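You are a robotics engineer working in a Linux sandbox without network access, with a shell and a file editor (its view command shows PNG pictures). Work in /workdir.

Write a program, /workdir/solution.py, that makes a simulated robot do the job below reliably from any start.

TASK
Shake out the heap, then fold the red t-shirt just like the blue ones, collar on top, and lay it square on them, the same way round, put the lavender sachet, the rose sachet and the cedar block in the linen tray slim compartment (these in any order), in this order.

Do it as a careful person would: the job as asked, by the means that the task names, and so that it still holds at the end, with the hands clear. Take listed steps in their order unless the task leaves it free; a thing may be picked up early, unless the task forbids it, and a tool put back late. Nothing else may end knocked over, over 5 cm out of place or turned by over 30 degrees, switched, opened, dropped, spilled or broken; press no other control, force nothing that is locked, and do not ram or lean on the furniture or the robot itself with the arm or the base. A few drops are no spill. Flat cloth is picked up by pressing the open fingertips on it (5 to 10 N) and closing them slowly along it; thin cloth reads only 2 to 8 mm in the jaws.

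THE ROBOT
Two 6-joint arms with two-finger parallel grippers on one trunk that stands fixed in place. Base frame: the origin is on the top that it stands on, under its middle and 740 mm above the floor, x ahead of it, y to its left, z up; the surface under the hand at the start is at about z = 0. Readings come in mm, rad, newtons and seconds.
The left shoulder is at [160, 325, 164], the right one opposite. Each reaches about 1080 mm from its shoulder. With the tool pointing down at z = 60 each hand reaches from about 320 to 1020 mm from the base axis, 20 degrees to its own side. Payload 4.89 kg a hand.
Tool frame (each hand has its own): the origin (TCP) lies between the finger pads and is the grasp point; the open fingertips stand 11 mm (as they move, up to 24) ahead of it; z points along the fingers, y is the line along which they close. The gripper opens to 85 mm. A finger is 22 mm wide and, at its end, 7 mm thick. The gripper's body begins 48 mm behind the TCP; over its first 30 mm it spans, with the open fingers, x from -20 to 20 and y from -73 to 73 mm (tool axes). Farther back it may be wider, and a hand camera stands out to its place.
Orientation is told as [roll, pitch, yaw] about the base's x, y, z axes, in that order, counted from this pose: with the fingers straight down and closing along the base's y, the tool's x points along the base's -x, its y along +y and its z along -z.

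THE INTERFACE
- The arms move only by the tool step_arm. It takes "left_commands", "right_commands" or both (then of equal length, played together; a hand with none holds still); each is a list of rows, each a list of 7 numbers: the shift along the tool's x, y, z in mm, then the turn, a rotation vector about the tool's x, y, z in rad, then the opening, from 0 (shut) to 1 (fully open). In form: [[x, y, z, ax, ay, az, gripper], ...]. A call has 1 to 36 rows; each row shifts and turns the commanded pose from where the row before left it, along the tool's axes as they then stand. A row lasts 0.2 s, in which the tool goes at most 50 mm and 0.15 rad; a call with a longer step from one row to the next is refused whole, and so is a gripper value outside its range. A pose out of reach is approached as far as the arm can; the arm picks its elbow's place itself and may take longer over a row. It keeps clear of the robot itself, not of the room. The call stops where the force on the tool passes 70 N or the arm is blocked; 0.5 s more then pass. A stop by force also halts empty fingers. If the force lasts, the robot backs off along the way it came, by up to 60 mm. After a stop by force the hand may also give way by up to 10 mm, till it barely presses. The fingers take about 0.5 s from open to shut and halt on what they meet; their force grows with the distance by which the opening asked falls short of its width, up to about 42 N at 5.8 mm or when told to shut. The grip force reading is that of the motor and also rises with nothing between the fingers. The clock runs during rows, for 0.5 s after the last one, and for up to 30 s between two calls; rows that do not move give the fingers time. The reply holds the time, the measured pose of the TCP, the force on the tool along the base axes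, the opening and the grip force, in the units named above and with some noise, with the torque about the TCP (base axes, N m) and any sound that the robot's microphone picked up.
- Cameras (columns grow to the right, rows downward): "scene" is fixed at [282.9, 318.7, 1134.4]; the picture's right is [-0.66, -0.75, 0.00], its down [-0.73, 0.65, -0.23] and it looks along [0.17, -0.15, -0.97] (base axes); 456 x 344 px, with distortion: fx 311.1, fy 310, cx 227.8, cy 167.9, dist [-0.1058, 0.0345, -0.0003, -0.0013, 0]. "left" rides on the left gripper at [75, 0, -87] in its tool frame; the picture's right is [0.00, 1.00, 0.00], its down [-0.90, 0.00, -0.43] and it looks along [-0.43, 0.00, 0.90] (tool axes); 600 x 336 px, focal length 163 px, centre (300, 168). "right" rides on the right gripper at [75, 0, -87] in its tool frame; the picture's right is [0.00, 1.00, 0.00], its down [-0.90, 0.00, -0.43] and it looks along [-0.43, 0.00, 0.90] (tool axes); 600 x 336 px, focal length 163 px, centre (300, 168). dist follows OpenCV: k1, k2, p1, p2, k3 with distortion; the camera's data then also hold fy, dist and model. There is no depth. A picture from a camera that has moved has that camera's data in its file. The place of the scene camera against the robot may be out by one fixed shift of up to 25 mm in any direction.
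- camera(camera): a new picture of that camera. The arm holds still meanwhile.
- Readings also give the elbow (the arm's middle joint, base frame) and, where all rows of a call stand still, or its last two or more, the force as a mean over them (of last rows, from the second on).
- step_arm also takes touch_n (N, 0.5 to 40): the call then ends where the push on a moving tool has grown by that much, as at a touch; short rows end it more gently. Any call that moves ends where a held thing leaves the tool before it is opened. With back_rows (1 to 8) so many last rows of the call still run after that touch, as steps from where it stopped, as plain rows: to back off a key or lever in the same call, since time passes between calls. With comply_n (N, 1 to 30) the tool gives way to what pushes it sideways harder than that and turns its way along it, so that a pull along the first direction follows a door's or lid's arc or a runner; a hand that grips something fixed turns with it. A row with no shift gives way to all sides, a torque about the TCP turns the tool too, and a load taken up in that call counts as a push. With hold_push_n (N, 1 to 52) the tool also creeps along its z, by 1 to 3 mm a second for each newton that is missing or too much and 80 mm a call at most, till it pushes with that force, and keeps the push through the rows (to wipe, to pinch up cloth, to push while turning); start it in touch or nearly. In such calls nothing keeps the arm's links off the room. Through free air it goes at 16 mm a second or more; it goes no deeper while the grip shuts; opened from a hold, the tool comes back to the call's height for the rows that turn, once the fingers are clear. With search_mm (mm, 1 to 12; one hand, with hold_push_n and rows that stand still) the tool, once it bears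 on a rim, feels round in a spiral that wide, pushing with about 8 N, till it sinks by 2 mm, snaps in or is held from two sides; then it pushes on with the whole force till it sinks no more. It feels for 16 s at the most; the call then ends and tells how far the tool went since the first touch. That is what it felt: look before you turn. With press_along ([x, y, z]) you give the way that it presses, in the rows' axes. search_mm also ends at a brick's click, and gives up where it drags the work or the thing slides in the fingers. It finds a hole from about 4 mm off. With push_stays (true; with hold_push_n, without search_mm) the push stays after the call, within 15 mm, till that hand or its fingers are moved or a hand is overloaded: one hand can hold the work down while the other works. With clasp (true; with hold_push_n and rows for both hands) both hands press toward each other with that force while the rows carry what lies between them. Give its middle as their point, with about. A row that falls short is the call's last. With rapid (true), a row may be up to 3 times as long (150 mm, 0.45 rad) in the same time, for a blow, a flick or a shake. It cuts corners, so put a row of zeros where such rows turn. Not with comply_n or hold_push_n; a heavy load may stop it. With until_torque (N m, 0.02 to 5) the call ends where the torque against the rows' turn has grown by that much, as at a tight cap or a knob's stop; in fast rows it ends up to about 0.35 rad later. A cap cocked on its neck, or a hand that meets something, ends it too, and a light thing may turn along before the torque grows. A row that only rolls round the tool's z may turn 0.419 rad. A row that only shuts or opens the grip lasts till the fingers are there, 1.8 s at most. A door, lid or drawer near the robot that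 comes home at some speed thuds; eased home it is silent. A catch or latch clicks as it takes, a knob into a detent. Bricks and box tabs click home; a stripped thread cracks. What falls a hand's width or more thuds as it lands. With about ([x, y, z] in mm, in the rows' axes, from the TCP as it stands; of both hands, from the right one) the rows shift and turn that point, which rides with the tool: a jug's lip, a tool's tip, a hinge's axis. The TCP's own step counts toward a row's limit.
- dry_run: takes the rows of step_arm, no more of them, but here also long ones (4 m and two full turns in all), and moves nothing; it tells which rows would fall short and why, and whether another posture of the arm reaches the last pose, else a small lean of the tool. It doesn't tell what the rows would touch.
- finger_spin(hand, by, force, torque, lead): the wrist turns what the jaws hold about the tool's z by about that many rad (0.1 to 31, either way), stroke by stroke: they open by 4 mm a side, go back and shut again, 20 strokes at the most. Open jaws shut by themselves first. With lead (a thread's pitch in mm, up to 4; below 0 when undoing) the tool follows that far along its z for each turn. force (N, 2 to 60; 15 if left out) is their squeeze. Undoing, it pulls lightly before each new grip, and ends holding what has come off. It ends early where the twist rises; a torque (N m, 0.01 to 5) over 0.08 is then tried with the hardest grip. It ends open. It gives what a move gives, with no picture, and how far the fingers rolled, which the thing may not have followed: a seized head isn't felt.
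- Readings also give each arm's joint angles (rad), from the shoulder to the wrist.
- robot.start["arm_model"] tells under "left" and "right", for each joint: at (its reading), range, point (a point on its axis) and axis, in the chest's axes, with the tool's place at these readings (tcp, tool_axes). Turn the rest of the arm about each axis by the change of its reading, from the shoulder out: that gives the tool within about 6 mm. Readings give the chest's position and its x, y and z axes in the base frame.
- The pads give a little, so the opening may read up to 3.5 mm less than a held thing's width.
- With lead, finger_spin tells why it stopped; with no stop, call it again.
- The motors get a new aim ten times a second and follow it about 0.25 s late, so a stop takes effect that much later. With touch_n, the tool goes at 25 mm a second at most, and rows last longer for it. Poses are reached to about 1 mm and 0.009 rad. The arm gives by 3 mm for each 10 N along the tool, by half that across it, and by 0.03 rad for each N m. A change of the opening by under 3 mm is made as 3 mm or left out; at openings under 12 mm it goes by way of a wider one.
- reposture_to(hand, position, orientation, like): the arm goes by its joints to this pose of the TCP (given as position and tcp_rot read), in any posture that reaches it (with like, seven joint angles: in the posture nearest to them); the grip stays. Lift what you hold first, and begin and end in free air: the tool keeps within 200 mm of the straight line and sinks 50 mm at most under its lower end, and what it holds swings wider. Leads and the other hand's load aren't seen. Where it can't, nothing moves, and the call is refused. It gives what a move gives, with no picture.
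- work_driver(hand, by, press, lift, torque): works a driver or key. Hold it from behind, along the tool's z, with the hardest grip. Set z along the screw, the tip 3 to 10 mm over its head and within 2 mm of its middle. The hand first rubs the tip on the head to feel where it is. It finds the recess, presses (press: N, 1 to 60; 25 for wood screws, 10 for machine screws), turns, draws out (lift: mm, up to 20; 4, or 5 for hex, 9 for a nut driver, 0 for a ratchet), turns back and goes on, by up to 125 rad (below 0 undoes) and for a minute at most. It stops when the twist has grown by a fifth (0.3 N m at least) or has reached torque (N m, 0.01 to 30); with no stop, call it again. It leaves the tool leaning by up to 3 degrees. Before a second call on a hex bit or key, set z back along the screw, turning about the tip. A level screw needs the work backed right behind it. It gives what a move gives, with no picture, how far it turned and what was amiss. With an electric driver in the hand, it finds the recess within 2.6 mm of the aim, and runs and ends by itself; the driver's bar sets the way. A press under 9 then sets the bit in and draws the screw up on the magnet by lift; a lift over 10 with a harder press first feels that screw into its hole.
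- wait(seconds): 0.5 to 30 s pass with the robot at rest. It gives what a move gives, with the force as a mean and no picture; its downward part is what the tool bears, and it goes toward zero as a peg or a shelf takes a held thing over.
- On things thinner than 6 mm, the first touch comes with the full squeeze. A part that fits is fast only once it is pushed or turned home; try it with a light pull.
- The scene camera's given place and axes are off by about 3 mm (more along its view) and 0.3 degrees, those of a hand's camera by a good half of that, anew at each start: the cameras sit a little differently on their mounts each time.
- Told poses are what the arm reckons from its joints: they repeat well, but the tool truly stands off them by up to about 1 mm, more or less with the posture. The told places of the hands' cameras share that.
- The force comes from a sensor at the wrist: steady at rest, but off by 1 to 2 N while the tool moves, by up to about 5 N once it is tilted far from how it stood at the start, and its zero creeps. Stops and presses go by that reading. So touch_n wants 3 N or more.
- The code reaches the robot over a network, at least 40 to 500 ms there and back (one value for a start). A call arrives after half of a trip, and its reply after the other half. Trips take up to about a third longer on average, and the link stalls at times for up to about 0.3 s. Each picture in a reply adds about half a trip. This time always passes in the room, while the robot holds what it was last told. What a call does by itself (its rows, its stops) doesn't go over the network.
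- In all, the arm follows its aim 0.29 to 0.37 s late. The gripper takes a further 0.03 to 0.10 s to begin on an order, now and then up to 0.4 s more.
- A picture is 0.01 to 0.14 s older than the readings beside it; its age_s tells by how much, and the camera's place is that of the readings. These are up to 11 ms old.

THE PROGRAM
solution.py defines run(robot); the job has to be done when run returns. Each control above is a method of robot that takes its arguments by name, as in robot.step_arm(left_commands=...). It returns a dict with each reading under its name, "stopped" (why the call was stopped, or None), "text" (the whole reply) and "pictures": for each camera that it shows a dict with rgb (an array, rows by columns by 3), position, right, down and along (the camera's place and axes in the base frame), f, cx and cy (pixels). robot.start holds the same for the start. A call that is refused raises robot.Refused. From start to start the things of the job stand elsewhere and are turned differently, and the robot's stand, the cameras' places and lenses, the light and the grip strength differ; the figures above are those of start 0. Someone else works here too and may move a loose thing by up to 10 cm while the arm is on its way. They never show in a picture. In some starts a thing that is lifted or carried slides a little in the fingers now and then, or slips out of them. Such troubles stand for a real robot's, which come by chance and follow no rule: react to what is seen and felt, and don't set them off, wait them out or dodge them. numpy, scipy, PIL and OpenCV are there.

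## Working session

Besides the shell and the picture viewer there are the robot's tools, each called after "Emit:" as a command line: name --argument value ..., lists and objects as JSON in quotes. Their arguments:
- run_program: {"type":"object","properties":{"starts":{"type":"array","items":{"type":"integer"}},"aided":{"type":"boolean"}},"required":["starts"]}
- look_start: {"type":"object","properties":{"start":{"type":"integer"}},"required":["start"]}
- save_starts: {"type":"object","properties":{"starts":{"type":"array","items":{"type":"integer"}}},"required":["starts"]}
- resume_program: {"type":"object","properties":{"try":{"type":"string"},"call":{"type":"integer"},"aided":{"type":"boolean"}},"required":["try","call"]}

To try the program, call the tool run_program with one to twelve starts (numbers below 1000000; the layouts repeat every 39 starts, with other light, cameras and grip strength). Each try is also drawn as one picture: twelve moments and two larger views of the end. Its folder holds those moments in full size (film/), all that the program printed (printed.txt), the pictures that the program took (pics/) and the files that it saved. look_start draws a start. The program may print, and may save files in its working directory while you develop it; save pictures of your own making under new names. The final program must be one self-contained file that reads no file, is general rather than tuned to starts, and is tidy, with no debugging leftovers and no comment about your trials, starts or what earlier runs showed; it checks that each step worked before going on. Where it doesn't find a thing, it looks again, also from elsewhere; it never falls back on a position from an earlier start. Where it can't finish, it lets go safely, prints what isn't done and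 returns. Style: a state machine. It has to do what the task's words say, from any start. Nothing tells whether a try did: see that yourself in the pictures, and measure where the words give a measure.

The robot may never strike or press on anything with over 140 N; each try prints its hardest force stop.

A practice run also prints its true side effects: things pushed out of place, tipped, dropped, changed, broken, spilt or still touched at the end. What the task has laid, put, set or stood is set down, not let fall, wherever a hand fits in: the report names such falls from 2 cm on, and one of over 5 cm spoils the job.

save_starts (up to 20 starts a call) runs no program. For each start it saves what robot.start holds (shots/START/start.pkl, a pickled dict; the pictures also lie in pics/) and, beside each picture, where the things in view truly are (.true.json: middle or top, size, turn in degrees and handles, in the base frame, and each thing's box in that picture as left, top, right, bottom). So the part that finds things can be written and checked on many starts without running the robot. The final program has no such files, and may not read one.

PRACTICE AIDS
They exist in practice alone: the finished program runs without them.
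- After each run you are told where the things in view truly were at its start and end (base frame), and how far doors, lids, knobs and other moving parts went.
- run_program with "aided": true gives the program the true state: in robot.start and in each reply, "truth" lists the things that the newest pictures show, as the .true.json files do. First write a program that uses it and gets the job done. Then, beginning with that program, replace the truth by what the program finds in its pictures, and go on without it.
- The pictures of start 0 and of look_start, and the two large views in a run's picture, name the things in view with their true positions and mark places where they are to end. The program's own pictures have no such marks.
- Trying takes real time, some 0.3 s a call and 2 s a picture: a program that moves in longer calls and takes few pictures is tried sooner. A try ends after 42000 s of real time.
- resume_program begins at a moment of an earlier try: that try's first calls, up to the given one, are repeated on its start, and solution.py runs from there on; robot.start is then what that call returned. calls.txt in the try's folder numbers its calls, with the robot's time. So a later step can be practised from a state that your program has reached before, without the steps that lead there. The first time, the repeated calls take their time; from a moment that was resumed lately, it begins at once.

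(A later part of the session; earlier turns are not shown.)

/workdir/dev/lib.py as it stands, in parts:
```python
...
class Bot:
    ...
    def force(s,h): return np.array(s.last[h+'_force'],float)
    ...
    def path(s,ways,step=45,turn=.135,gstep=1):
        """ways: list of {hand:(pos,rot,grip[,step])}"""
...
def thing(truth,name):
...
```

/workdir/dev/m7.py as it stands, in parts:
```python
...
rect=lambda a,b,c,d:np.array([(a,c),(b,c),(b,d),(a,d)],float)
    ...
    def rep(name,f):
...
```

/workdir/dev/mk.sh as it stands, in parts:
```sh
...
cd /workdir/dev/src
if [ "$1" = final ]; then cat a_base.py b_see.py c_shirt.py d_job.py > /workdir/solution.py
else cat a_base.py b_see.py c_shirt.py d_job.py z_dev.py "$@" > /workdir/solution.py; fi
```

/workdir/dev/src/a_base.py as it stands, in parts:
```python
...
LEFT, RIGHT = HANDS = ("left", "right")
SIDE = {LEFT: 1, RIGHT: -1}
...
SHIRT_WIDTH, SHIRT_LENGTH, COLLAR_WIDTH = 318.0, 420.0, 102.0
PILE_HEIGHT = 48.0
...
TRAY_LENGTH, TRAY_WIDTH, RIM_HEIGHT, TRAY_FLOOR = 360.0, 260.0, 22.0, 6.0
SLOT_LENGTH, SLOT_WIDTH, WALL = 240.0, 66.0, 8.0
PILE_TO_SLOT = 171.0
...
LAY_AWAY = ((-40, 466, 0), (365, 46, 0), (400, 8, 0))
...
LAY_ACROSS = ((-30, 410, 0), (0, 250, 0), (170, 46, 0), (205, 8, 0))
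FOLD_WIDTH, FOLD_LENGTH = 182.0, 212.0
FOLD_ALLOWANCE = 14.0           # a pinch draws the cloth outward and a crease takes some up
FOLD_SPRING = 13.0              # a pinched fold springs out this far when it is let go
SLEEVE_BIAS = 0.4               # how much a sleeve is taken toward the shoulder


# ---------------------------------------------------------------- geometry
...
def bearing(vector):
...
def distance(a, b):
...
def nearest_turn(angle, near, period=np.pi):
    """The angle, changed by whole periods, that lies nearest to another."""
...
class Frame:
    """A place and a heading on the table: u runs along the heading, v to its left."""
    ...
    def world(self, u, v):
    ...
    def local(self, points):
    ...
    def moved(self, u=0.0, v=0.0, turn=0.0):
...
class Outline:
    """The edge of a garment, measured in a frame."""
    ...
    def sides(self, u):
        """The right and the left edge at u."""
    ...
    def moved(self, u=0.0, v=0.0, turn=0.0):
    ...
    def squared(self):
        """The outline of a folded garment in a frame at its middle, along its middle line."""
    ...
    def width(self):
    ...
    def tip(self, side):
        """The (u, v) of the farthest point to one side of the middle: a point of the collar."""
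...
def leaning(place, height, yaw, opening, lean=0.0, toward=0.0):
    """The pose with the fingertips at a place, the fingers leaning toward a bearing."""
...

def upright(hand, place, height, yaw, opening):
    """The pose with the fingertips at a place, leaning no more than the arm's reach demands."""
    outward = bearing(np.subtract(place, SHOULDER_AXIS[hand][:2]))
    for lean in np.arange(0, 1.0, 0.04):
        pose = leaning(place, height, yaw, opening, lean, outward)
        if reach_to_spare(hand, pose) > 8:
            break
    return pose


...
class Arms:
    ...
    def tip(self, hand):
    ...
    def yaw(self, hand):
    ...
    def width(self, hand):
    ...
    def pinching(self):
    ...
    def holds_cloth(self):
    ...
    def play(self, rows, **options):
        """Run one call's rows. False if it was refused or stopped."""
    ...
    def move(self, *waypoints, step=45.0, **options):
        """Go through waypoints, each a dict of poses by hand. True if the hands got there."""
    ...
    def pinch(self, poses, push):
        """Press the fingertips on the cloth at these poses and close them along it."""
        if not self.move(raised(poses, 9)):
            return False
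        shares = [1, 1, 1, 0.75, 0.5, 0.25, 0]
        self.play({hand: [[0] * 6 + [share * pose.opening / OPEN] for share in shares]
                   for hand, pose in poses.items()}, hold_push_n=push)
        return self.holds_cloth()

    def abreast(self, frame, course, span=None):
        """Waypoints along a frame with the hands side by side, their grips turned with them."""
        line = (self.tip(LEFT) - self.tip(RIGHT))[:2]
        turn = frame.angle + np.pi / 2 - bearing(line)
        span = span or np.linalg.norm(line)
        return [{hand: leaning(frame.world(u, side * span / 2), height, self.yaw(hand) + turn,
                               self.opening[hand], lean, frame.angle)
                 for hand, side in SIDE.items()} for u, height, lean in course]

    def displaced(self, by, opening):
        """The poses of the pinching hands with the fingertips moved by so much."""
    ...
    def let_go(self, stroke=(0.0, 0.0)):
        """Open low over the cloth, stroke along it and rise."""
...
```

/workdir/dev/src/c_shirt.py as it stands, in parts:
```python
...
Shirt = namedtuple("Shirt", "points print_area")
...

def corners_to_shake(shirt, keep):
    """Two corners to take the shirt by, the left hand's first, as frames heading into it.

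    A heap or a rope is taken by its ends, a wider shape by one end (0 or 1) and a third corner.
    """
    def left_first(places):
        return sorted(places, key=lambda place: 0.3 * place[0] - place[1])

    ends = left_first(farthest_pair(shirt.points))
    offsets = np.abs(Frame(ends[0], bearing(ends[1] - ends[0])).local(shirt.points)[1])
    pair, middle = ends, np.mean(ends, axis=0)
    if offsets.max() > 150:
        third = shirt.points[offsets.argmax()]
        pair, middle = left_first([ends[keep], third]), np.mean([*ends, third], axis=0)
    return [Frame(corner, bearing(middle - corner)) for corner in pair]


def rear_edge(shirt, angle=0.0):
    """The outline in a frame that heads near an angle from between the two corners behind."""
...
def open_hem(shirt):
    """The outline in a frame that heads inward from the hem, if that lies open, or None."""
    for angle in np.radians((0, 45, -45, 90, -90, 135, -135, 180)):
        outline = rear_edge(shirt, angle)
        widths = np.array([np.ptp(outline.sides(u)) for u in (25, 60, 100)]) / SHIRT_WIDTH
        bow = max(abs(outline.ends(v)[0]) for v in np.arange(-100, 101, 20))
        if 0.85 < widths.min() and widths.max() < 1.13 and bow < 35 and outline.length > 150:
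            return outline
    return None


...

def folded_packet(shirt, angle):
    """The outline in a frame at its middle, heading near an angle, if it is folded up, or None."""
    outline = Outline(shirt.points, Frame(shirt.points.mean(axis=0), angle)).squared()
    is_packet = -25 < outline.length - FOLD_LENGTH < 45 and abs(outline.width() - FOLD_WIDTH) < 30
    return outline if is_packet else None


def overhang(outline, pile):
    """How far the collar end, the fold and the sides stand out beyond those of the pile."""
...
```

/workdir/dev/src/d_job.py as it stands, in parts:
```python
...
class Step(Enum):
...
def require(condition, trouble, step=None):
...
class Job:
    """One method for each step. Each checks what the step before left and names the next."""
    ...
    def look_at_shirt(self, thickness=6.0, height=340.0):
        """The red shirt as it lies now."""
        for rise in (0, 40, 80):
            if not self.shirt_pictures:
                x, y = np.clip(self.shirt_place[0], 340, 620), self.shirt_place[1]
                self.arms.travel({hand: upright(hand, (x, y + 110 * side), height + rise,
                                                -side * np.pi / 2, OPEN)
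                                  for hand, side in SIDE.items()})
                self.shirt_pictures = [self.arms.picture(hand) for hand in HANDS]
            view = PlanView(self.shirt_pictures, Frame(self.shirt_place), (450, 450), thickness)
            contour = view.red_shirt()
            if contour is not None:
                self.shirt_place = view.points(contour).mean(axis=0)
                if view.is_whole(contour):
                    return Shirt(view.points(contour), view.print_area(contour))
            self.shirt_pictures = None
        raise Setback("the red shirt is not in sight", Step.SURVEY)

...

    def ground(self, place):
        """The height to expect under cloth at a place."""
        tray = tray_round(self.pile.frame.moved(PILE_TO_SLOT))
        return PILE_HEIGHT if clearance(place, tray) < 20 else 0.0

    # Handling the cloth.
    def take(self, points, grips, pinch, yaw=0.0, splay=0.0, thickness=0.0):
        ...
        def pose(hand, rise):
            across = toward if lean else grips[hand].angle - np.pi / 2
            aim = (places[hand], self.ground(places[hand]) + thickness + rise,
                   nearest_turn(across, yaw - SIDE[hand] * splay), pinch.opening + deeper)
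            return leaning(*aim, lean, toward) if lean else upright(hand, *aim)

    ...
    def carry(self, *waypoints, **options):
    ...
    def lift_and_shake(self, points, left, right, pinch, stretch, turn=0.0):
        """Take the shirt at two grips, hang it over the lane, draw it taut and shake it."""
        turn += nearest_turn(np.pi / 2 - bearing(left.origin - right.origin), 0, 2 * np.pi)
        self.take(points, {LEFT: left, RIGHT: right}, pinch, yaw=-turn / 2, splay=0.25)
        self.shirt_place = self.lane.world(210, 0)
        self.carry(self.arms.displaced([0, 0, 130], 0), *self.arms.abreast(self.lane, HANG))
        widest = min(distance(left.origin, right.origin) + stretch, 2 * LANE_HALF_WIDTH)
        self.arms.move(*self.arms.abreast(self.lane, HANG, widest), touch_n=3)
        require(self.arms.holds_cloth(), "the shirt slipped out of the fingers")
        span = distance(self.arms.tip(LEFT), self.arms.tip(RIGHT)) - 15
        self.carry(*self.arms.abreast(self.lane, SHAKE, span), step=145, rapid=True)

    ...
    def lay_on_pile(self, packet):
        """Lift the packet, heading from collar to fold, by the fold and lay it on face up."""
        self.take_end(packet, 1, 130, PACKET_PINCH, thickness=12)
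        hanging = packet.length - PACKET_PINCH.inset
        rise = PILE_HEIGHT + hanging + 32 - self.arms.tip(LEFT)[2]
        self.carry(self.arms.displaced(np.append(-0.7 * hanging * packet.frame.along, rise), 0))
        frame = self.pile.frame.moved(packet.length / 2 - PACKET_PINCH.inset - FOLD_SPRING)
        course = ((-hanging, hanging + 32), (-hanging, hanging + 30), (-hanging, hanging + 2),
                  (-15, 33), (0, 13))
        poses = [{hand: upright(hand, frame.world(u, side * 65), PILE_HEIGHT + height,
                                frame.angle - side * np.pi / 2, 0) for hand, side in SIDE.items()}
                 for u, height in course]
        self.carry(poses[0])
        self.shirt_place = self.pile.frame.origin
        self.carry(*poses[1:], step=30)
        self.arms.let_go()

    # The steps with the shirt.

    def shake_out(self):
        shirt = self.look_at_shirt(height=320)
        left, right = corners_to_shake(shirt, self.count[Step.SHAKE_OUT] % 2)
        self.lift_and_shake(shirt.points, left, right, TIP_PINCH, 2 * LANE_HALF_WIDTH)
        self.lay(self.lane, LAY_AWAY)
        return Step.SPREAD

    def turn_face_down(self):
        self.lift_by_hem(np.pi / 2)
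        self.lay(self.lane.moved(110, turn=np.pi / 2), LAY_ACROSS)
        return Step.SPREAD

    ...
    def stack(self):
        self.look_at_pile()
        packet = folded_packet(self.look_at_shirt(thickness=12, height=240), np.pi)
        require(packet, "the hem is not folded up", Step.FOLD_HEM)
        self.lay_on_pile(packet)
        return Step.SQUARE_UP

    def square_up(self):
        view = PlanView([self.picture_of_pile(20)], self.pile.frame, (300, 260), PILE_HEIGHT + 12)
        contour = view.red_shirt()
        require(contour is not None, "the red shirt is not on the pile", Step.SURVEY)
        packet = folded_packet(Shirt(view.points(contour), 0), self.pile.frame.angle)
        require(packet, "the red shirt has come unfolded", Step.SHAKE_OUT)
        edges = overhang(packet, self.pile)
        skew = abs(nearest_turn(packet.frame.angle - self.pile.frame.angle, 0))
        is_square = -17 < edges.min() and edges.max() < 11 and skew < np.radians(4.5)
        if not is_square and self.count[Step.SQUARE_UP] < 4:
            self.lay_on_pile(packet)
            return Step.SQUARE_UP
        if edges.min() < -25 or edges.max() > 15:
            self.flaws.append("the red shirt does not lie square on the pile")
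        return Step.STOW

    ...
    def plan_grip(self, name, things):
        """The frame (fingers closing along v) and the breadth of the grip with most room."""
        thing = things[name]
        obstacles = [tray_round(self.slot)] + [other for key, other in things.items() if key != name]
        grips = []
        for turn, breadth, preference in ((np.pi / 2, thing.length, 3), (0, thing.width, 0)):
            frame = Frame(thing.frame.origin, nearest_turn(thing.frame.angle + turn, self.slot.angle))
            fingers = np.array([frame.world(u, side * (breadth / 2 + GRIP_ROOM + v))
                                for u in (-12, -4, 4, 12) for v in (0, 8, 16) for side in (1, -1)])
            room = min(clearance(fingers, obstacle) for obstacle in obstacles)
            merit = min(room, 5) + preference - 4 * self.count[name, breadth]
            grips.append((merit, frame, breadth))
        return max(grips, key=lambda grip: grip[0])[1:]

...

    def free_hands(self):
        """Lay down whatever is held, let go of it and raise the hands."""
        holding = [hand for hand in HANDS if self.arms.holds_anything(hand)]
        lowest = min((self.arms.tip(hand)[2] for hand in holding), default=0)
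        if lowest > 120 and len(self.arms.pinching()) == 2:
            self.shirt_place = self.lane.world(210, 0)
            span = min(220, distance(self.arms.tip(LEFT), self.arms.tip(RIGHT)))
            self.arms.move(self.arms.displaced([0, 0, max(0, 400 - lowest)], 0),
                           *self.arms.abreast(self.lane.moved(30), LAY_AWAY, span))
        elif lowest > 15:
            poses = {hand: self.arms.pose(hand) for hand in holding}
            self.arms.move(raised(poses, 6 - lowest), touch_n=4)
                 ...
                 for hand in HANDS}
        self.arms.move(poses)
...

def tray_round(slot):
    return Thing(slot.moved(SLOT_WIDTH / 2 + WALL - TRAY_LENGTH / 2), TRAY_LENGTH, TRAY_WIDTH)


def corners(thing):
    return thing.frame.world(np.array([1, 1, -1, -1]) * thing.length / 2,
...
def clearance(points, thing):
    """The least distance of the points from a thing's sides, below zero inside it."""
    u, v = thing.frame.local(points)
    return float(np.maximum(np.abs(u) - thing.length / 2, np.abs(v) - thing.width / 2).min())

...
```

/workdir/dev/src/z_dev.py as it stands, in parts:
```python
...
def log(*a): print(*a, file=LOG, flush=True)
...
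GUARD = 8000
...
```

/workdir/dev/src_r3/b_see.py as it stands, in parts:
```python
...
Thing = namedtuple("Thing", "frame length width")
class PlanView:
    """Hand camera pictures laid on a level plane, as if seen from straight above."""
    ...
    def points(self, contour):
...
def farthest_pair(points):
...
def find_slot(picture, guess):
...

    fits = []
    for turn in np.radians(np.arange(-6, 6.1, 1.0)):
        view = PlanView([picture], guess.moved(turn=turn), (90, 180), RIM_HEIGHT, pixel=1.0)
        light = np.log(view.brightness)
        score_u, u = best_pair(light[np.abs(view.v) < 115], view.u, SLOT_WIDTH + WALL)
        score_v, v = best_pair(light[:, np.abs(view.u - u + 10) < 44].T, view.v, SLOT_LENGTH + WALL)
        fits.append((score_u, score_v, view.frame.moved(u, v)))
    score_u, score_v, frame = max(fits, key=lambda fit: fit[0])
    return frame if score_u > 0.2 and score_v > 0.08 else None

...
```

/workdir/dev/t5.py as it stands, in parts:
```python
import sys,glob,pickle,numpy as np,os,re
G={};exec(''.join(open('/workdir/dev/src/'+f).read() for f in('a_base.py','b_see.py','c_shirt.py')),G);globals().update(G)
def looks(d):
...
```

View /workdir/dev/v.png

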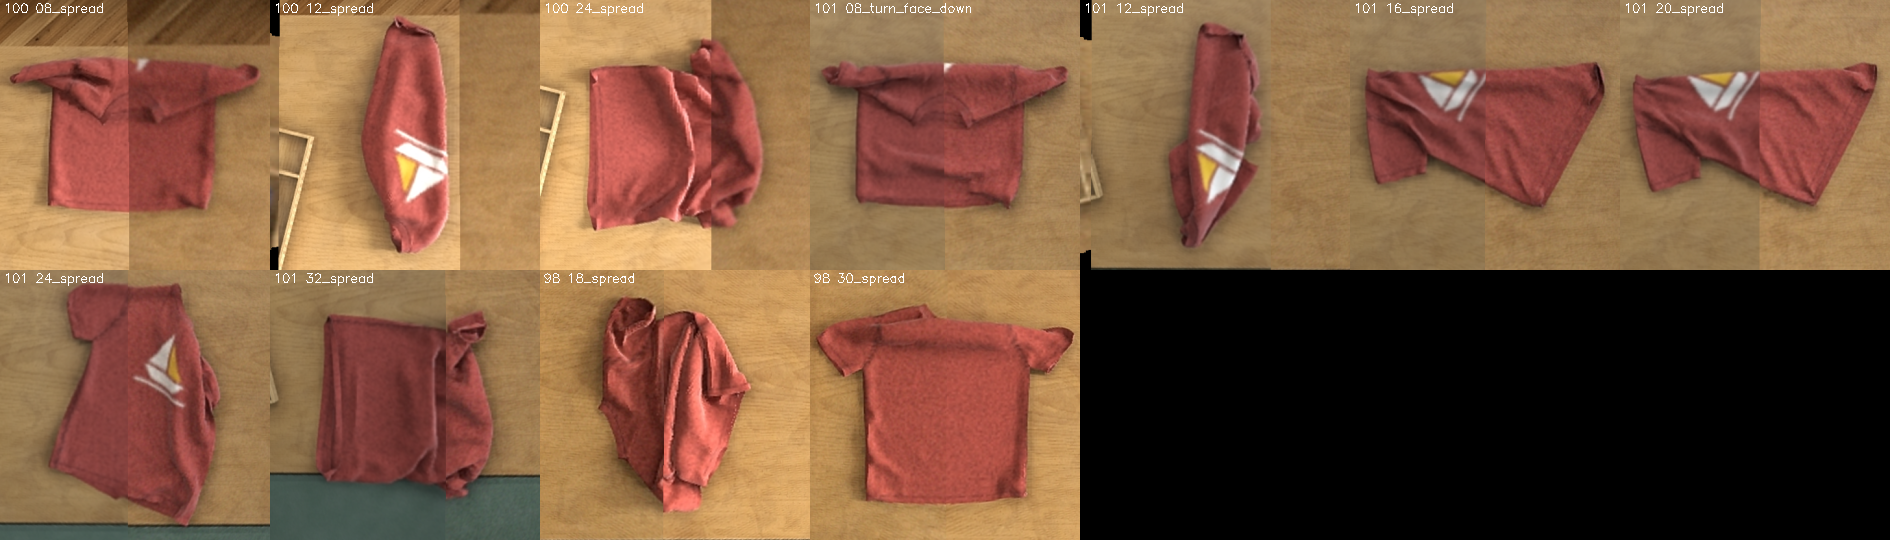

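```bash
cd /workdir; cp -r dev/src dev/src_r4; python3 - <<'E'
import re
def sub(f, a, b):
    p='/workdir/dev/src/'+f; s=open(p).read(); assert s.count(a)==1,(f,a,s.count(a)); open(p,'w').write(s.replace(a,b))
A,C,D='a_base.py','c_shirt.py','d_job.py'
sub(A,"FOLD_WIDTH, FOLD_LENGTH = 182.0, 212.0","FOLD_WIDTH, FOLD_LENGTH = 178.0, 210.0")
sub(A,"SLEEVE_BIAS = 0.4               # how much a sleeve is taken toward the shoulder\n",
"SLEEVE_BIAS = 0.4               # how much a sleeve is taken toward the shoulder\nMOST_OVERHANG, MOST_SHORTFALL, MOST_SKEW = 15.0, 25.0, np.radians(6)    # against the pile\n")
sub(A,'''        return self.holds_cloth()

    def abreast''','''        return self.holds_cloth()

    def tighten(self):
        """Ease and shut again those fingers that have halted on the cloth with hardly any force."""
        for _ in range(2):
            weak = [hand for hand in self.pinching() if self.reading[hand + "_grasp_force"] < 10]
            if weak:
                self.play({hand: [[0] * 6 + [0.03], [0] * 7] for hand in weak})

    def abreast''')
sub(C,'''def corners_to_shake(shirt, keep):
    """Two corners to take the shirt by, the left hand's first, as frames heading into it.

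    A heap or a rope is taken by its ends, a wider shape by one end (0 or 1) and a third corner.
    """
    def left_first(places):
        return sorted(places, key=lambda place: 0.3 * place[0] - place[1])

    ends = left_first(farthest_pair(shirt.points))
    offsets = np.abs(Frame(ends[0], bearing(ends[1] - ends[0])).local(shirt.points)[1])
    pair, middle = ends, np.mean(ends, axis=0)
    if offsets.max() > 150:
        third = shirt.points[offsets.argmax()]
        pair, middle = left_first([ends[keep], third]), np.mean([*ends, third], axis=0)
''','''def corners_to_shake(places, way):
    """Two corners among places on the shirt, the left hand's first, as frames heading into it.

    A heap or a rope is taken by its ends, a wider shape by one end and a third corner.
    The way (0 or 1) picks that end, and the hand that takes the nearer of two corners in line.
    """
    def left_first(pair):
        return sorted(pair, key=lambda place: (0.3 if way else -0.3) * place[0] - place[1])

    ends = left_first(farthest_pair(places))
    offsets = np.abs(Frame(ends[0], bearing(ends[1] - ends[0])).local(places)[1])
    pair, middle = ends, np.mean(ends, axis=0)
    if offsets.max() > 150:
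        third = places[offsets.argmax()]
        pair, middle = left_first([ends[way], third]), np.mean([*ends, third], axis=0)
''')
sub(C,'''    for angle in np.radians((0, 45, -45, 90, -90, 135, -135, 180)):
        outline = rear_edge(shirt, angle)
        widths = np.array([np.ptp(outline.sides(u)) for u in (25, 60, 100)]) / SHIRT_WIDTH
        bow = max(abs(outline.ends(v)[0]) for v in np.arange(-100, 101, 20))
        if 0.85 < widths.min() and widths.max() < 1.13 and bow < 35 and outline.length > 150:
            return outline
    return None
''','''    fits = []
    for angle in np.radians(np.arange(0, 360, 45)):
        outline = rear_edge(shirt, angle)
        misfit = max(abs(np.ptp(outline.sides(u)) - SHIRT_WIDTH) for u in (25, 60, 100))
        bow = max(abs(outline.ends(v)[0]) for v in np.arange(-100, 101, 20))
        if misfit < 45 and bow < 35 and outline.length > 150:
            fits.append((misfit + 2 * bow, outline))
    return min(fits, key=lambda fit: fit[0])[1] if fits else None
''')
sub(C,'''def folded_packet(shirt, angle):
    """The outline in a frame at its middle, heading near an angle, if it is folded up, or None."""
    outline = Outline(shirt.points, Frame(shirt.points.mean(axis=0), angle)).squared()
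    is_packet = -25 < outline.length - FOLD_LENGTH < 45 and abs(outline.width() - FOLD_WIDTH) < 30
    return outline if is_packet else None
''','''def folded_packet(points, angle, slack):
    """The outline in a frame at its middle, heading near an angle, if it is folded up, or None."""
    outline = Outline(points, Frame(points.mean(axis=0), angle)).squared()
    is_packet = (-25 < outline.length - FOLD_LENGTH < slack + 12
                 and -20 < outline.width() - FOLD_WIDTH < slack)
    return outline if is_packet else None
''')
sub(D,"view = PlanView(self.shirt_pictures, Frame(self.shirt_place), (450, 450), thickness)",
"view = PlanView(self.shirt_pictures, Frame(self.shirt_place), (450, 450),\n                            self.ground(self.shirt_place) + thickness)")
sub(D,'''    def ground(self, place):
        """The height to expect under cloth at a place."""
        tray = tray_round(self.pile.frame.moved(PILE_TO_SLOT))
        return PILE_HEIGHT if clearance(place, tray) < 20 else 0.0
''','''    def tray(self):
        slot = self.slot or self.pile.frame.moved(PILE_TO_SLOT)
        return Thing(slot.moved(SLOT_WIDTH / 2 + WALL - TRAY_LENGTH / 2), TRAY_LENGTH, TRAY_WIDTH)

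    def ground(self, place):
        """The height to expect under cloth at a place."""
        return PILE_HEIGHT if clearance(place, self.tray()) < 0 else 0.0

    def grippable(self, shirt):
        """The places on the shirt where no finger meets the tray: well beside it or on the pile."""
        beside = shirt.points[clearance(shirt.points, self.tray()) > 30]
        grid = self.pile.frame.world(*np.mgrid[-80:81:20, -60:61:20].reshape(2, -1))
        polygon = shirt.points.astype(np.float32)
        above = [place for place in grid if cv2.pointPolygonTest(polygon, tuple(place), True) > 15]
        return np.array([*beside, *above])
''')
sub(D,'''        self.shirt_place = self.lane.world(210, 0)
        self.carry(self.arms.displaced([0, 0, 130], 0)''','''        self.arms.tighten()
        self.shirt_place = self.lane.world(210, 0)
        self.carry(self.arms.displaced([0, 0, 130], 0)''')
sub(D,'''        left, right = corners_to_shake(shirt, self.count[Step.SHAKE_OUT] % 2)
''','''        places = self.grippable(shirt)
        require(len(places) > 8, "the shirt lies where it cannot be gripped")
        left, right = corners_to_shake(places, self.count[Step.SHAKE_OUT] % 2)
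''')
sub(D,"self.lane.moved(110, turn=np.pi / 2)","self.lane.moved(150, turn=np.pi / 2)")
sub(D,"packet = folded_packet(self.look_at_shirt(thickness=12, height=240), np.pi)\n        require(packet, \"the hem is not folded up\", Step.FOLD_HEM)",
"packet = folded_packet(self.look_at_shirt(thickness=12, height=240).points, np.pi, 28)\n        require(packet, \"the shirt is not folded to size\", Step.FOLD_HEM)")
sub(D,'''        packet = folded_packet(Shirt(view.points(contour), 0), self.pile.frame.angle)
        require(packet, "the red shirt has come unfolded", Step.SHAKE_OUT)
        edges = overhang(packet, self.pile)
        skew = abs(nearest_turn(packet.frame.angle - self.pile.frame.angle, 0))
        is_square = -17 < edges.min() and edges.max() < 11 and skew < np.radians(4.5)
        if not is_square and self.count[Step.SQUARE_UP] < 4:
            self.lay_on_pile(packet)
            return Step.SQUARE_UP
        if edges.min() < -25 or edges.max() > 15:
            self.flaws.append("the red shirt does not lie square on the pile")
''','''        packet = folded_packet(view.points(contour), self.pile.frame.angle, 50)
        require(packet, "the red shirt has come unfolded", Step.SHAKE_OUT)
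        edges = overhang(packet, self.pile)
        excess = max(edges.max() - MOST_OVERHANG, -edges.min() - MOST_SHORTFALL)
        offset = np.abs(edges[::2] - edges[1::2]).max() / 2
        is_askew = abs(nearest_turn(packet.frame.angle - self.pile.frame.angle, 0)) > MOST_SKEW
        if (is_askew or excess > -1 and offset > 5) and self.count["fresh lays"] < 2:
            self.count["fresh lays"] += 1
            self.lay_on_pile(packet)
            return Step.SQUARE_UP
        require(excess < 5 or self.count[Step.STACK] > 2, "the fold is not neat", Step.SHAKE_OUT)
        if excess > 0 or is_askew:
            self.flaws.append("the red shirt does not lie square on the pile")
''')
sub(D,"obstacles = [tray_round(self.slot)] +","obstacles = [self.tray()] +")
sub(D,"room = min(clearance(fingers, obstacle) for obstacle in obstacles)","room = min(clearance(fingers, obstacle).min() for obstacle in obstacles)")
sub(D,'''def tray_round(slot):
    return Thing(slot.moved(SLOT_WIDTH / 2 + WALL - TRAY_LENGTH / 2), TRAY_LENGTH, TRAY_WIDTH)


''','')
sub(D,'''    """The least distance of the points from a thing's sides, below zero inside it."""
    u, v = thing.frame.local(points)
    return float(np.maximum(np.abs(u) - thing.length / 2, np.abs(v) - thing.width / 2).min())''',
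'''    """The distances of points from a thing's sides, below zero inside it."""
    u, v = thing.frame.local(points)
    return np.maximum(np.abs(u) - thing.length / 2, np.abs(v) - thing.width / 2)''')
sub(D,'''            self.shirt_place = self.lane.world(210, 0)
            span = min(220, distance(self.arms.tip(LEFT), self.arms.tip(RIGHT)))
            self.arms.move(self.arms.displaced([0, 0, max(0, 400 - lowest)], 0),
                           *self.arms.abreast(self.lane.moved(30), LAY_AWAY, span))
''','''            self.trail_down(np.mean([SIDE[hand] for hand in holding]), max(0, 400 - lowest))
''')
sub(D,'''    def free_hands(self):''','''    def trail_down(self, side, rise):
        """Lay the hanging shirt in the lane, aslant toward the side of the hand that has it."""
        span = min(220, distance(self.arms.tip(LEFT), self.arms.tip(RIGHT)))
        frame = self.lane.moved(50, -90 * side, 0.5 * side).moved(v=-side * span / 2)
        self.shirt_place = self.lane.world(210, 0)
        self.arms.move(self.arms.displaced([0, 0, rise], 0), *self.arms.abreast(frame, LAY_AWAY, span))

    def free_hands(self):''')
sub(D,'''        self.carry(*poses[1:], step=30)
        self.arms.let_go()
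''','''        self.carry(*poses[1:], step=30)
        self.release_fold(frame.along)

    def release_fold(self, outward):
        self.arms.let_go()
''')
E
cat > dev/src/x_r5.py <<'E'
REL = {  # (outward shift, rise, opening) waypoints
 'A': ((0, 0, 14), (12, 5, 38), (12, 80, 38)),
 'B': ((0, 0, 14), (0, 10, 20), (0, 80, 30)),
 'C': ((0, 0, 14), (12, 4, 38), (32, 6, 38), (32, 80, 38)),
 'D': ((0, 5, 0), (0, 5, 16), (20, 10, 30), (20, 80, 30)),
}
KEY = 'ABCD'[SID % 4]; log('release', KEY); FOLD_SPRING = 17; GUARD = 5600
def release_fold(self, outward):
    self.arms.move(*[self.arms.displaced(np.append(s * outward, r), o) for s, r, o in REL[KEY]])
Job.release_fold = release_fold
E
dev/mk.sh x_r5.py; python3 dev/t5.py 012 | cut -c1-330; python3 dev/m6.py 12 36 24 25 26 27 28 29 30 31 32 33 34 35 37 38; cat dev/m7.py
```

```text
00 shake_o:o93 spread:H-1 spread:H-105 fold_ri: fold_ri:H-1F[[303,-207],[353,180]] spread:H-89 fold_ri:H-78 fold_ri:H2F[[320,-195],[360,170]]
01 shake_o:o91 turn_fa:H-2 spread: spread: spread: spread:H-23R-21.7/c130/x39 fold_ri:H0F[[306,-191],[363,170]] spread:H-6 fold_ri:H-78 shake_o:H-78o273
90 shake_o:o90 shake_o:o91 shake_o:o94 shake_o:o104 shake_o:o104 shake_o:o90 shake_o:o102 spread: spread:H-21FR-17.0/c136/x80 fold_ri:H-0F[[280,-202],[335,179]] fold_le:R0.3/c85/x5 fold_he:S-2.3/x3,6 stack:
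91 shake_o:o95 spread:H-0 fold_ri:H0F[[312,-199],[346,185]] fold_le:R0.8/c91/x5 fold_he:S-1.4/x2,2 stack:
92 shake_o:o89 spread:H0 fold_ri:H1F[[294,-203],[339,188]] fold_le:R1.6/c86/x6 fold_he:S1.8/x4,7 stack:
93 shake_o:o87 spread:H-0 fold_ri:H-2F[[272,-208],[315,194]] fold_le:R-1.8/c89/x2 fold_he:S-3.7/x4,2 stack:
94 shake_o:o87 spread:H0 fold_ri:H-0F[[288,-195],[348,183]] fold_le:R0.2/c90/x5 fold_he:S0.8/x1,2 stack:
95 shake_o:o88 spread:H1 fold_ri:H1F[[276,-204],[331,181]] fold_le:R-0.5/c87/x2 fold_he:S-2.3/x4,3 stack:
96 shake_o:o95 spread:H-3 fold_ri:H2F[[283,-203],[352,185]] fold_le:R0.9/c120/x89 fold_le:R0.5/c105/x11 fold_he:S0.8/x13,8 stack: shake_o:o155 shake_o:o152 shake_o:o153 shake_o:o144 shake_o:o146
97 shake_o:o100 spread:H2 fold_ri:H2F[[322,-195],[351,177]] fold_le:R1.6/c98/x6 fold_he:S-0.1/x60,0 fold_he:S-1.5/x13,3 stack: shake_o:o136 shake_o:o131 shake_o:o145 shake_o:o133
98 shake_o:o91 shake_o:o151 shake_o:o152 shake_o:o151 spread:H63 fold_ri:H-263 fold_ri: spread:H1R0.1/c150/x139 fold_ri:H0F[[347,-184],[349,184]]
99 shake_o:o94 shake_o:o143 shake_o:o136 shake_o:o134 shake_o:o131 shake_o:o134 shake_o:o136 shake_o:o135 shake_o:o132 shake_o:o135
12 144 30 left [693. -75. 295.] 110 lowest [533.  -8.  32.] []
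36 144 9 left [ 692. -150.  295.] 111 lowest [ 533. -348.   32.] []
24 145 8 right [649. 316.  88.] 138 lowest [533.  -8.  32.] []
25 143 10 left [ 755. -134.  130.] 98 lowest [760.   7.  32.] []
26 143 30 left [693. -75. 295.] 109 lowest [533.  -8.  32.] []
27 143 24 right [641. 213. 181.] 123 lowest [760.  70.  32.] []
28 142 9 left [ 754. -140.  130.] 97 lowest [ 760. -416.   32.] []
29 144 11 right [681. 210. 181.] 124 lowest [ 673. -337.   32.] []
30 144 12 left [ 693. -108.  295.] 111 lowest [533. -41.  32.] []
31 147 7 right [598. 330.  90.] 129 lowest [ 760. -349.   32.] []
32 143 8 left [ 755. -156.  130.] 98 lowest [533. -93.  32.] []
33 147 8 right [628. 376. 104.] 118 lowest [ 533. -272.   32.] []
34 144 9 left [ 754. -163.   56.] 99 lowest [533. -98.  32.] []
35 146 11 right [559. 311. 181.] 125 lowest [ 760. -350.   32.] []
37 148 8 right [424. 329. 309.] 137 lowest [ 760. -350.   32.] []
38 146 8 right [624. 335.  89.] 138 lowest [ 760. -350.   32.] []
import sys;sys.path.insert(0,'/workdir/dev');from mock import *
half=np.array([(0,160),(260,160),(250,200),(330,205),(375,150),(398,90),(418,50),(403,0)],float);flat=np.vstack([half,half[::-1]*[1,-1]])
rect=lambda a,b,c,d:np.array([(a,c),(b,c),(b,d),(a,d)],float)
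for st,ly in((8,-215),):
    G=load(st);F=G['Frame'];shape=[None]
    m=Mock(st,lambda m:([(shape[0],5,(170,70,70))],m.T));j=G['Job'](m);j.lane=F((360,ly));j.shirt_place=np.array([570,ly]);j.pile=G['Outline'](rect(-9,9,-9,9),F((450,ly+450)))
    def rep(name,f):
        n=len(m.trace);r=f();T=m.trace[n:];sp=lambda q:G['reach_to_spare'](q[0],G['Pose'](q[1],q[2],0));w=min(T,key=sp)
        def j6(q):
            d=(q[1]-242*q[2][:,2]-G['SHOULDER_AXIS'][q[0]])[:2];th=np.arctan2(d[1],d[0])+G['SIDE'][q[0]]*np.arcsin(134/np.hypot(*d));return abs(G['nearest_turn'](np.arctan2(q[2][1,1],q[2][0,1])-np.pi/2-th,0,2*np.pi))
        print(ly,name,r,'spare',round(sp(w)),w[0],w[1].round(),'j6 %.0f'%np.degrees(max(map(j6,T))),(lambda q:(q[0],q[1].round(),round(np.degrees(np.arctan2(q[2][1,1],q[2][0,1]))-90)))(max(T,key=j6)))
    shape[0]=flat+(345,ly);rep('turn',j.turn_face_down)
    shape[0]=rect(310,630,-60,230)+(0,ly);rep('spread',j.spread)
    shape[0]=rect(450,770,-160,160)[[0,1,2,3]]+(0,ly);rep('spread0',j.spread)
    for k in(0,1):
        shape[0]=np.array([(770,260),(775,-260),(470,-60),(500,80)])+(0,ly);j.count[G['Step'].SHAKE_OUT]=k;rep('tri%d'%k,j.shake_out)
    shape[0]=np.array([(330,90),(560,170),(800,110),(560,40)])+(0,ly);rep('ropeL',j.shake_out)
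    shape[0]=np.array([(330,-90),(560,-170),(800,-110),(560,-40)])+(0,ly);rep('ropeR',j.shake_out)
    def drag():
        j.arms.move({h:G['upright'](h,(360,ly+240*s),476,0,0) for h,s in G['SIDE'].items()});j.arms.holds_anything=lambda h:True;j.free_hands()
    rep('drag',drag)
```

```bash
cd /workdir; cat > dev/t6.py <<'E'
import sys;sys.path.insert(0,'/workdir/dev');from t5 import *
for d,ns in(('012_start101',(32,)),('012_start100',(24,8)),('012_start91',(8,)),('012_start96',(8,))):
    for n,k,s in looks('/workdir/runs/'+d):
        if n in ns:
            for a in range(0,360,45):
                o=rear_edge(s,np.radians(a));w=[round(np.ptp(o.sides(u))) for u in(25,60,100)];b=max(abs(o.ends(v)[0]) for v in np.arange(-100,101,20))
                if b<50:print(d,n,a,round(np.degrees(o.frame.angle)),w,round(b),round(o.length))
E
python3 dev/t6.py
python3 - <<'E'
s=open('/workdir/dev/m7.py').read()
s=s.replace("""    def drag():
        j.arms.move({h:G['upright'](h,(360,ly+240*s),476,0,0) for h,s in G['SIDE'].items()});j.arms.holds_anything=lambda h:True;j.free_hands()
    rep('drag',drag)""","""    for who in (('left',),('right',),('left','right')):
        def drag():
            j.arms.move({h:G['upright'](h,(360,ly+240*s),476,0,0) for h,s in G['SIDE'].items()});j.arms.holds_anything=lambda h:h in who;j.free_hands();return [j.arms.tip(h).round().tolist() for h in ('left','right')]
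        rep('drag'+str(who),drag)
    for sd in(1,-1):
        shape[0]=np.array([(410,-95*sd),(560,60*sd),(771,102*sd),(620,-60*sd)])+(0,ly)
        for k in(0,1): j.count[G['Step'].SHAKE_OUT]=k;rep('aslant%d'%sd,j.shake_out)
    P=j.pile.frame;shape[0]=P.world(*rect(-110,110,-95,95).T);j.shirt_place=P.origin;m.scene=lambda m:([(shape[0],54,(170,70,70))],m.T);rep('pile',j.shake_out)""")
open('/workdir/dev/m7.py','w').write(s)
E
python3 dev/m7.py
```

```text
012_start101 32 0 -6 [303, 326, 332] 15 363
012_start101 32 90 86 [351, 311, 297] 42 339
012_start101 32 135 -263 [294, 314, 331] 19 359
012_start101 32 180 -178 [312, 290, 294] 30 360
012_start101 32 270 -90 [316, 316, 312] 22 340
012_start101 32 315 -18 [303, 324, 338] 41 399
012_start100 8 0 -1 [314, 316, 316] 11 296
012_start100 8 135 -186 [426, 398, 314] 10 309
012_start100 8 180 -178 [394, 316, 314] 31 299
012_start100 8 225 -165 [177, 292, 409] 16 352
012_start100 24 0 2 [278, 320, 332] 18 362
012_start100 24 135 -242 [266, 272, 308] 29 390
012_start100 24 180 -168 [271, 291, 314] 40 363
012_start100 24 270 -89 [310, 304, 298] 11 336
012_start91 8 0 0 [308, 318, 322] 11 298
012_start91 8 135 -187 [417, 406, 321] 21 314
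012_start91 8 180 -178 [410, 322, 322] 35 304
012_start91 8 225 -162 [161, 239, 343] 14 367
012_start96 8 0 -3 [317, 318, 317] 12 307
012_start96 8 90 72 [294, 300, 307] 50 453
012_start96 8 135 -187 [431, 403, 313] 4 313
012_start96 8 180 -178 [418, 362, 316] 35 319
012_start96 8 225 -164 [190, 234, 355] 22 385
-215 turn Step.SPREAD spare 15 left [ 362. -245.  434.] j6 95 ('right', array([ 571., -325.,  351.]), -270)
-215 spread Step.FOLD_RIGHT spare 59 left [420. -67. 500.] j6 138 ('left', array([315., -68.,  36.]), -270)
-215 spread0 Step.FOLD_RIGHT spare 46 left [746. -70. 162.] j6 138 ('left', array([315., -67.,  36.]), -270)
-215 tri0 Step.SPREAD spare 43 left [805. -12. 110.] j6 130 ('left', array([326., -68., 120.]), 83)
-215 tri1 Step.SPREAD spare 43 left [805. -12. 110.] j6 150 ('left', array([ 477., -271.,  119.]), -259)
-215 ropeL Step.SPREAD spare 49 left [792. -17. 123.] j6 142 ('left', array([ 341., -123.,   75.]), -268)
-215 ropeR Step.SPREAD spare 50 left [805.   2. 110.] j6 147 ('left', array([ 341., -307.,   32.]), 88)
-215 drag('left',) [[761.0, -113.0, 130.0], [867.0, -306.0, 130.0]] spare -82 left [ 375. -324.  490.] j6 86 ('left', array([ 375., -324.,  490.]), 29)
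-215 drag('right',) [[867.0, -124.0, 130.0], [761.0, -317.0, 130.0]] spare -77 left [ 867. -124.  152.] j6 56 ('right', array([ 375., -106.,  490.]), -29)
-215 drag('left', 'right') [[810.0, -105.0, 130.0], [810.0, -325.0, 130.0]] spare -50 left [ 833. -114.  176.] j6 47 ('left', array([ 370., -105.,  490.]), 0)
-215 aslant1 Step.SPREAD spare -9 left [ 790. -105.  167.] j6 94 ('right', array([ 570., -325.,  331.]), 90)
-215 aslant1 Step.SPREAD spare 17 left [ 762. -117.  123.] j6 94 ('right', array([ 570., -325.,  331.]), 90)
-215 aslant-1 Step.SPREAD spare 46 left [805.  -5. 110.] j6 106 ('left', array([ 418., -123.,   62.]), 61)
-215 aslant-1 Step.SPREAD spare 46 left [805.  -5. 110.] j6 106 ('left', array([ 418., -123.,   32.]), 61)
-215 pile Step.SPREAD spare 48 left [ 360. -124.  500.] j6 104 ('right', array([377., 180.,  80.]), -53)
```

```bash
cd /workdir; cat > dev/ed.py <<'E'
def sub(f, a, b):
    p='/workdir/dev/src/'+f; s=open(p).read(); assert s.count(a)==1,(f,a,s.count(a)); open(p,'w').write(s.replace(a,b))
A,B,C,D='a_base.py','b_see.py','c_shirt.py','d_job.py'
E
python3 - <<'E'
import sys;sys.path.insert(0,'dev');from ed import *
sub(C,"fits.append((misfit + 2 * bow, outline))","fits.append((2 * misfit + bow, outline))")
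sub(A,'''def upright(hand, place, height, yaw, opening):
    """The pose with the fingertips at a place, leaning no more than the arm's reach demands."""
    outward''','''def aimed(hand, place, height, yaw, opening, lean=0.0, toward=0.0):
    """The pose with the fingertips at a place: leaning as given, else as little as reach allows."""
    if lean:
        return leaning(place, height, yaw, opening, lean, toward)
    outward''')
sub(A,'''        return [{hand: leaning(frame.world(u, side * span / 2), height, self.yaw(hand) + turn,
                               self.opening[hand], lean, frame.angle)''','''        return [{hand: aimed(hand, frame.world(u, side * span / 2), height, self.yaw(hand) + turn,
                             self.opening[hand], lean, frame.angle)''')
sub(D,'''            aim = (places[hand], self.ground(places[hand]) + thickness + rise,
                   nearest_turn(across, yaw - SIDE[hand] * splay), pinch.opening + deeper)
            return leaning(*aim, lean, toward) if lean else upright(hand, *aim)''','''            return aimed(hand, places[hand], self.ground(places[hand]) + thickness + rise,
                         nearest_turn(across, yaw - SIDE[hand] * splay), pinch.opening + deeper,
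                         lean, toward)''')
import re
for f in (A,D):
    p='/workdir/dev/src/'+f; L=open(p).read().split('\n'); out=[]; ind=None
    for l in L:
        if ind is not None and len(l)-len(l.lstrip())==ind[0]: l=l[2:]; 
        else: ind=None
        if 'upright(' in l:
            i=l.index('upright(')+8
            if l[i:].count('(')>=l[i:].count(')'): ind=(i,)
            l=l.replace('upright(','aimed(')
        out.append(l)
    open(p,'w').write('\n'.join(out))
E
sed -i "s/'upright'/'aimed'/g" dev/m7.py; grep -n -A2 "aimed(" dev/src/d_job.py | head -70; dev/mk.sh x_r5.py; python3 dev/m7.py | cut -c1-150; python3 dev/m6.py 12 36 25 28 32
```

```text
51:            self.arms.travel({LEFT: aimed(LEFT, (x, y), 439, 0, OPEN),
52:                              RIGHT: aimed(RIGHT, (x - 70, y - 400), 439, 0, OPEN)})
53-            pictures += [self.arms.picture(hand) for hand in HANDS]
54-            view = PlanView(pictures, Frame((600, 100)), (520, 800), PILE_HEIGHT - 10, pixel=3.0)
--
68:                self.arms.travel({hand: aimed(hand, (x, y + 110 * side), height + rise,
69-                                              -side * np.pi / 2, OPEN)
70-                                  for hand, side in SIDE.items()})
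--
85:        self.arms.move({LEFT: aimed(LEFT, place, 290 + rise, frame.angle - np.pi / 2, OPEN),
86:                        RIGHT: aimed(RIGHT, (500, min(-250, place[1] - 420)), 290, np.pi / 2, OPEN)})
87-        return self.arms.picture(LEFT)
88-
--
134:            return aimed(hand, places[hand], self.ground(places[hand]) + thickness + rise,
135-                         nearest_turn(across, yaw - SIDE[hand] * splay), pinch.opening + deeper,
136-                         lean, toward)
--
191:        arc = [{hand: aimed(hand, axis.world(u, v * np.cos(angle)),
192-                            6 + 0.8 * abs(v) * np.sin(angle) + (rest - 6) * angle / np.pi,
193-                            self.arms.yaw(hand), 0)
--
226:        poses = [{hand: aimed(hand, frame.world(u, side * 65), PILE_HEIGHT + height,
227-                              frame.angle - side * np.pi / 2, 0) for hand, side in SIDE.items()}
228-                 for u, height in course]
--
320:            self.arms.move({LEFT: aimed(LEFT, guess.world(-back, 0), height, guess.angle, OPEN)})
321-            picture = self.arms.picture(LEFT)
322-            slot = find_slot(picture, guess)
--
335:            self.arms.move({LEFT: aimed(LEFT, place, 230, self.slot.angle, OPEN)})
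336-            things = {**find_small_things(self.arms.picture(LEFT), place), **things}
337-        return things
--
371:        require(self.arms.move({LEFT: aimed(LEFT, frame.origin, 70, frame.angle, OPEN)}),
372-                f"the hand did not get above the {name}")
373-        seen = find_small_things(self.arms.picture(LEFT), frame.origin)
--
377:        pose = aimed(LEFT, frame.origin, GRIP_HEIGHT, frame.angle, breadth)
378-        require(self.arms.move({LEFT: shifted(pose, [0, 0, 26], breadth + 2 * GRIP_ROOM)}),
379-                f"the {name} is out of reach")
-215 turn Step.SPREAD spare 15 left [ 362. -245.  434.] j6 95 ('right', array([ 571., -325.,  351.]), -270)
-215 spread Step.FOLD_RIGHT spare 59 left [420. -67. 500.] j6 138 ('left', array([315., -68.,  36.]), -270)
-215 spread0 Step.FOLD_RIGHT spare 33 left [757. -79. 162.] j6 130 ('left', array([326., -69., 120.]), 83)
-215 tri0 Step.SPREAD spare 43 left [805. -12. 110.] j6 105 ('right', array([ 347., -359.,  138.]), -270)
-215 tri1 Step.SPREAD spare 43 left [805. -12. 110.] j6 150 ('left', array([ 477., -271.,   62.]), -259)
-215 ropeL Step.SPREAD spare 49 left [792. -17. 123.] j6 142 ('left', array([ 341., -123.,   32.]), -268)
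-215 ropeR Step.SPREAD spare 50 left [805.   2. 110.] j6 147 ('left', array([ 341., -307.,   32.]), 88)
-215 drag('left',) [[761.0, -113.0, 130.0], [867.0, -306.0, 130.0]] spare 13 left [ 761. -113.  152.] j6 85 ('left', array([ 372., -316.,  488.]), 29)
-215 drag('right',) [[866.0, -123.0, 130.0], [761.0, -317.0, 130.0]] spare -10 left [ 862. -121.  152.] j6 56 ('right', array([ 375., -106.,  490.]), 
-215 drag('left', 'right') [[810.0, -105.0, 130.0], [810.0, -325.0, 130.0]] spare -10 left [ 809. -104.  152.] j6 47 ('left', array([ 370., -105.,  49
-215 aslant1 Step.SPREAD spare 1 left [ 789. -104.  167.] j6 94 ('right', array([ 570., -325.,  331.]), 90)
-215 aslant1 Step.SPREAD spare 17 left [ 762. -117.  123.] j6 94 ('right', array([ 570., -325.,  331.]), 90)
-215 aslant-1 Step.SPREAD spare 46 left [805.  -5. 110.] j6 106 ('left', array([ 418., -123.,   32.]), 61)
-215 aslant-1 Step.SPREAD spare 46 left [805.  -5. 110.] j6 106 ('left', array([ 418., -123.,   32.]), 61)
-215 pile Step.SPREAD spare 48 left [ 360. -124.  500.] j6 104 ('right', array([377., 180.,  80.]), -53)
12 144 30 left [693. -75. 295.] 110 lowest [533.  -8.  32.] []
36 144 9 left [ 692. -150.  295.] 111 lowest [ 533. -348.   32.] []
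25 143 10 left [ 755. -134.  130.] 98 lowest [760.   7.  32.] []
28 142 9 left [ 754. -140.  130.] 97 lowest [ 760. -416.   32.] []
32 143 8 left [ 755. -156.  130.] 98 lowest [533. -93.  32.] []
```

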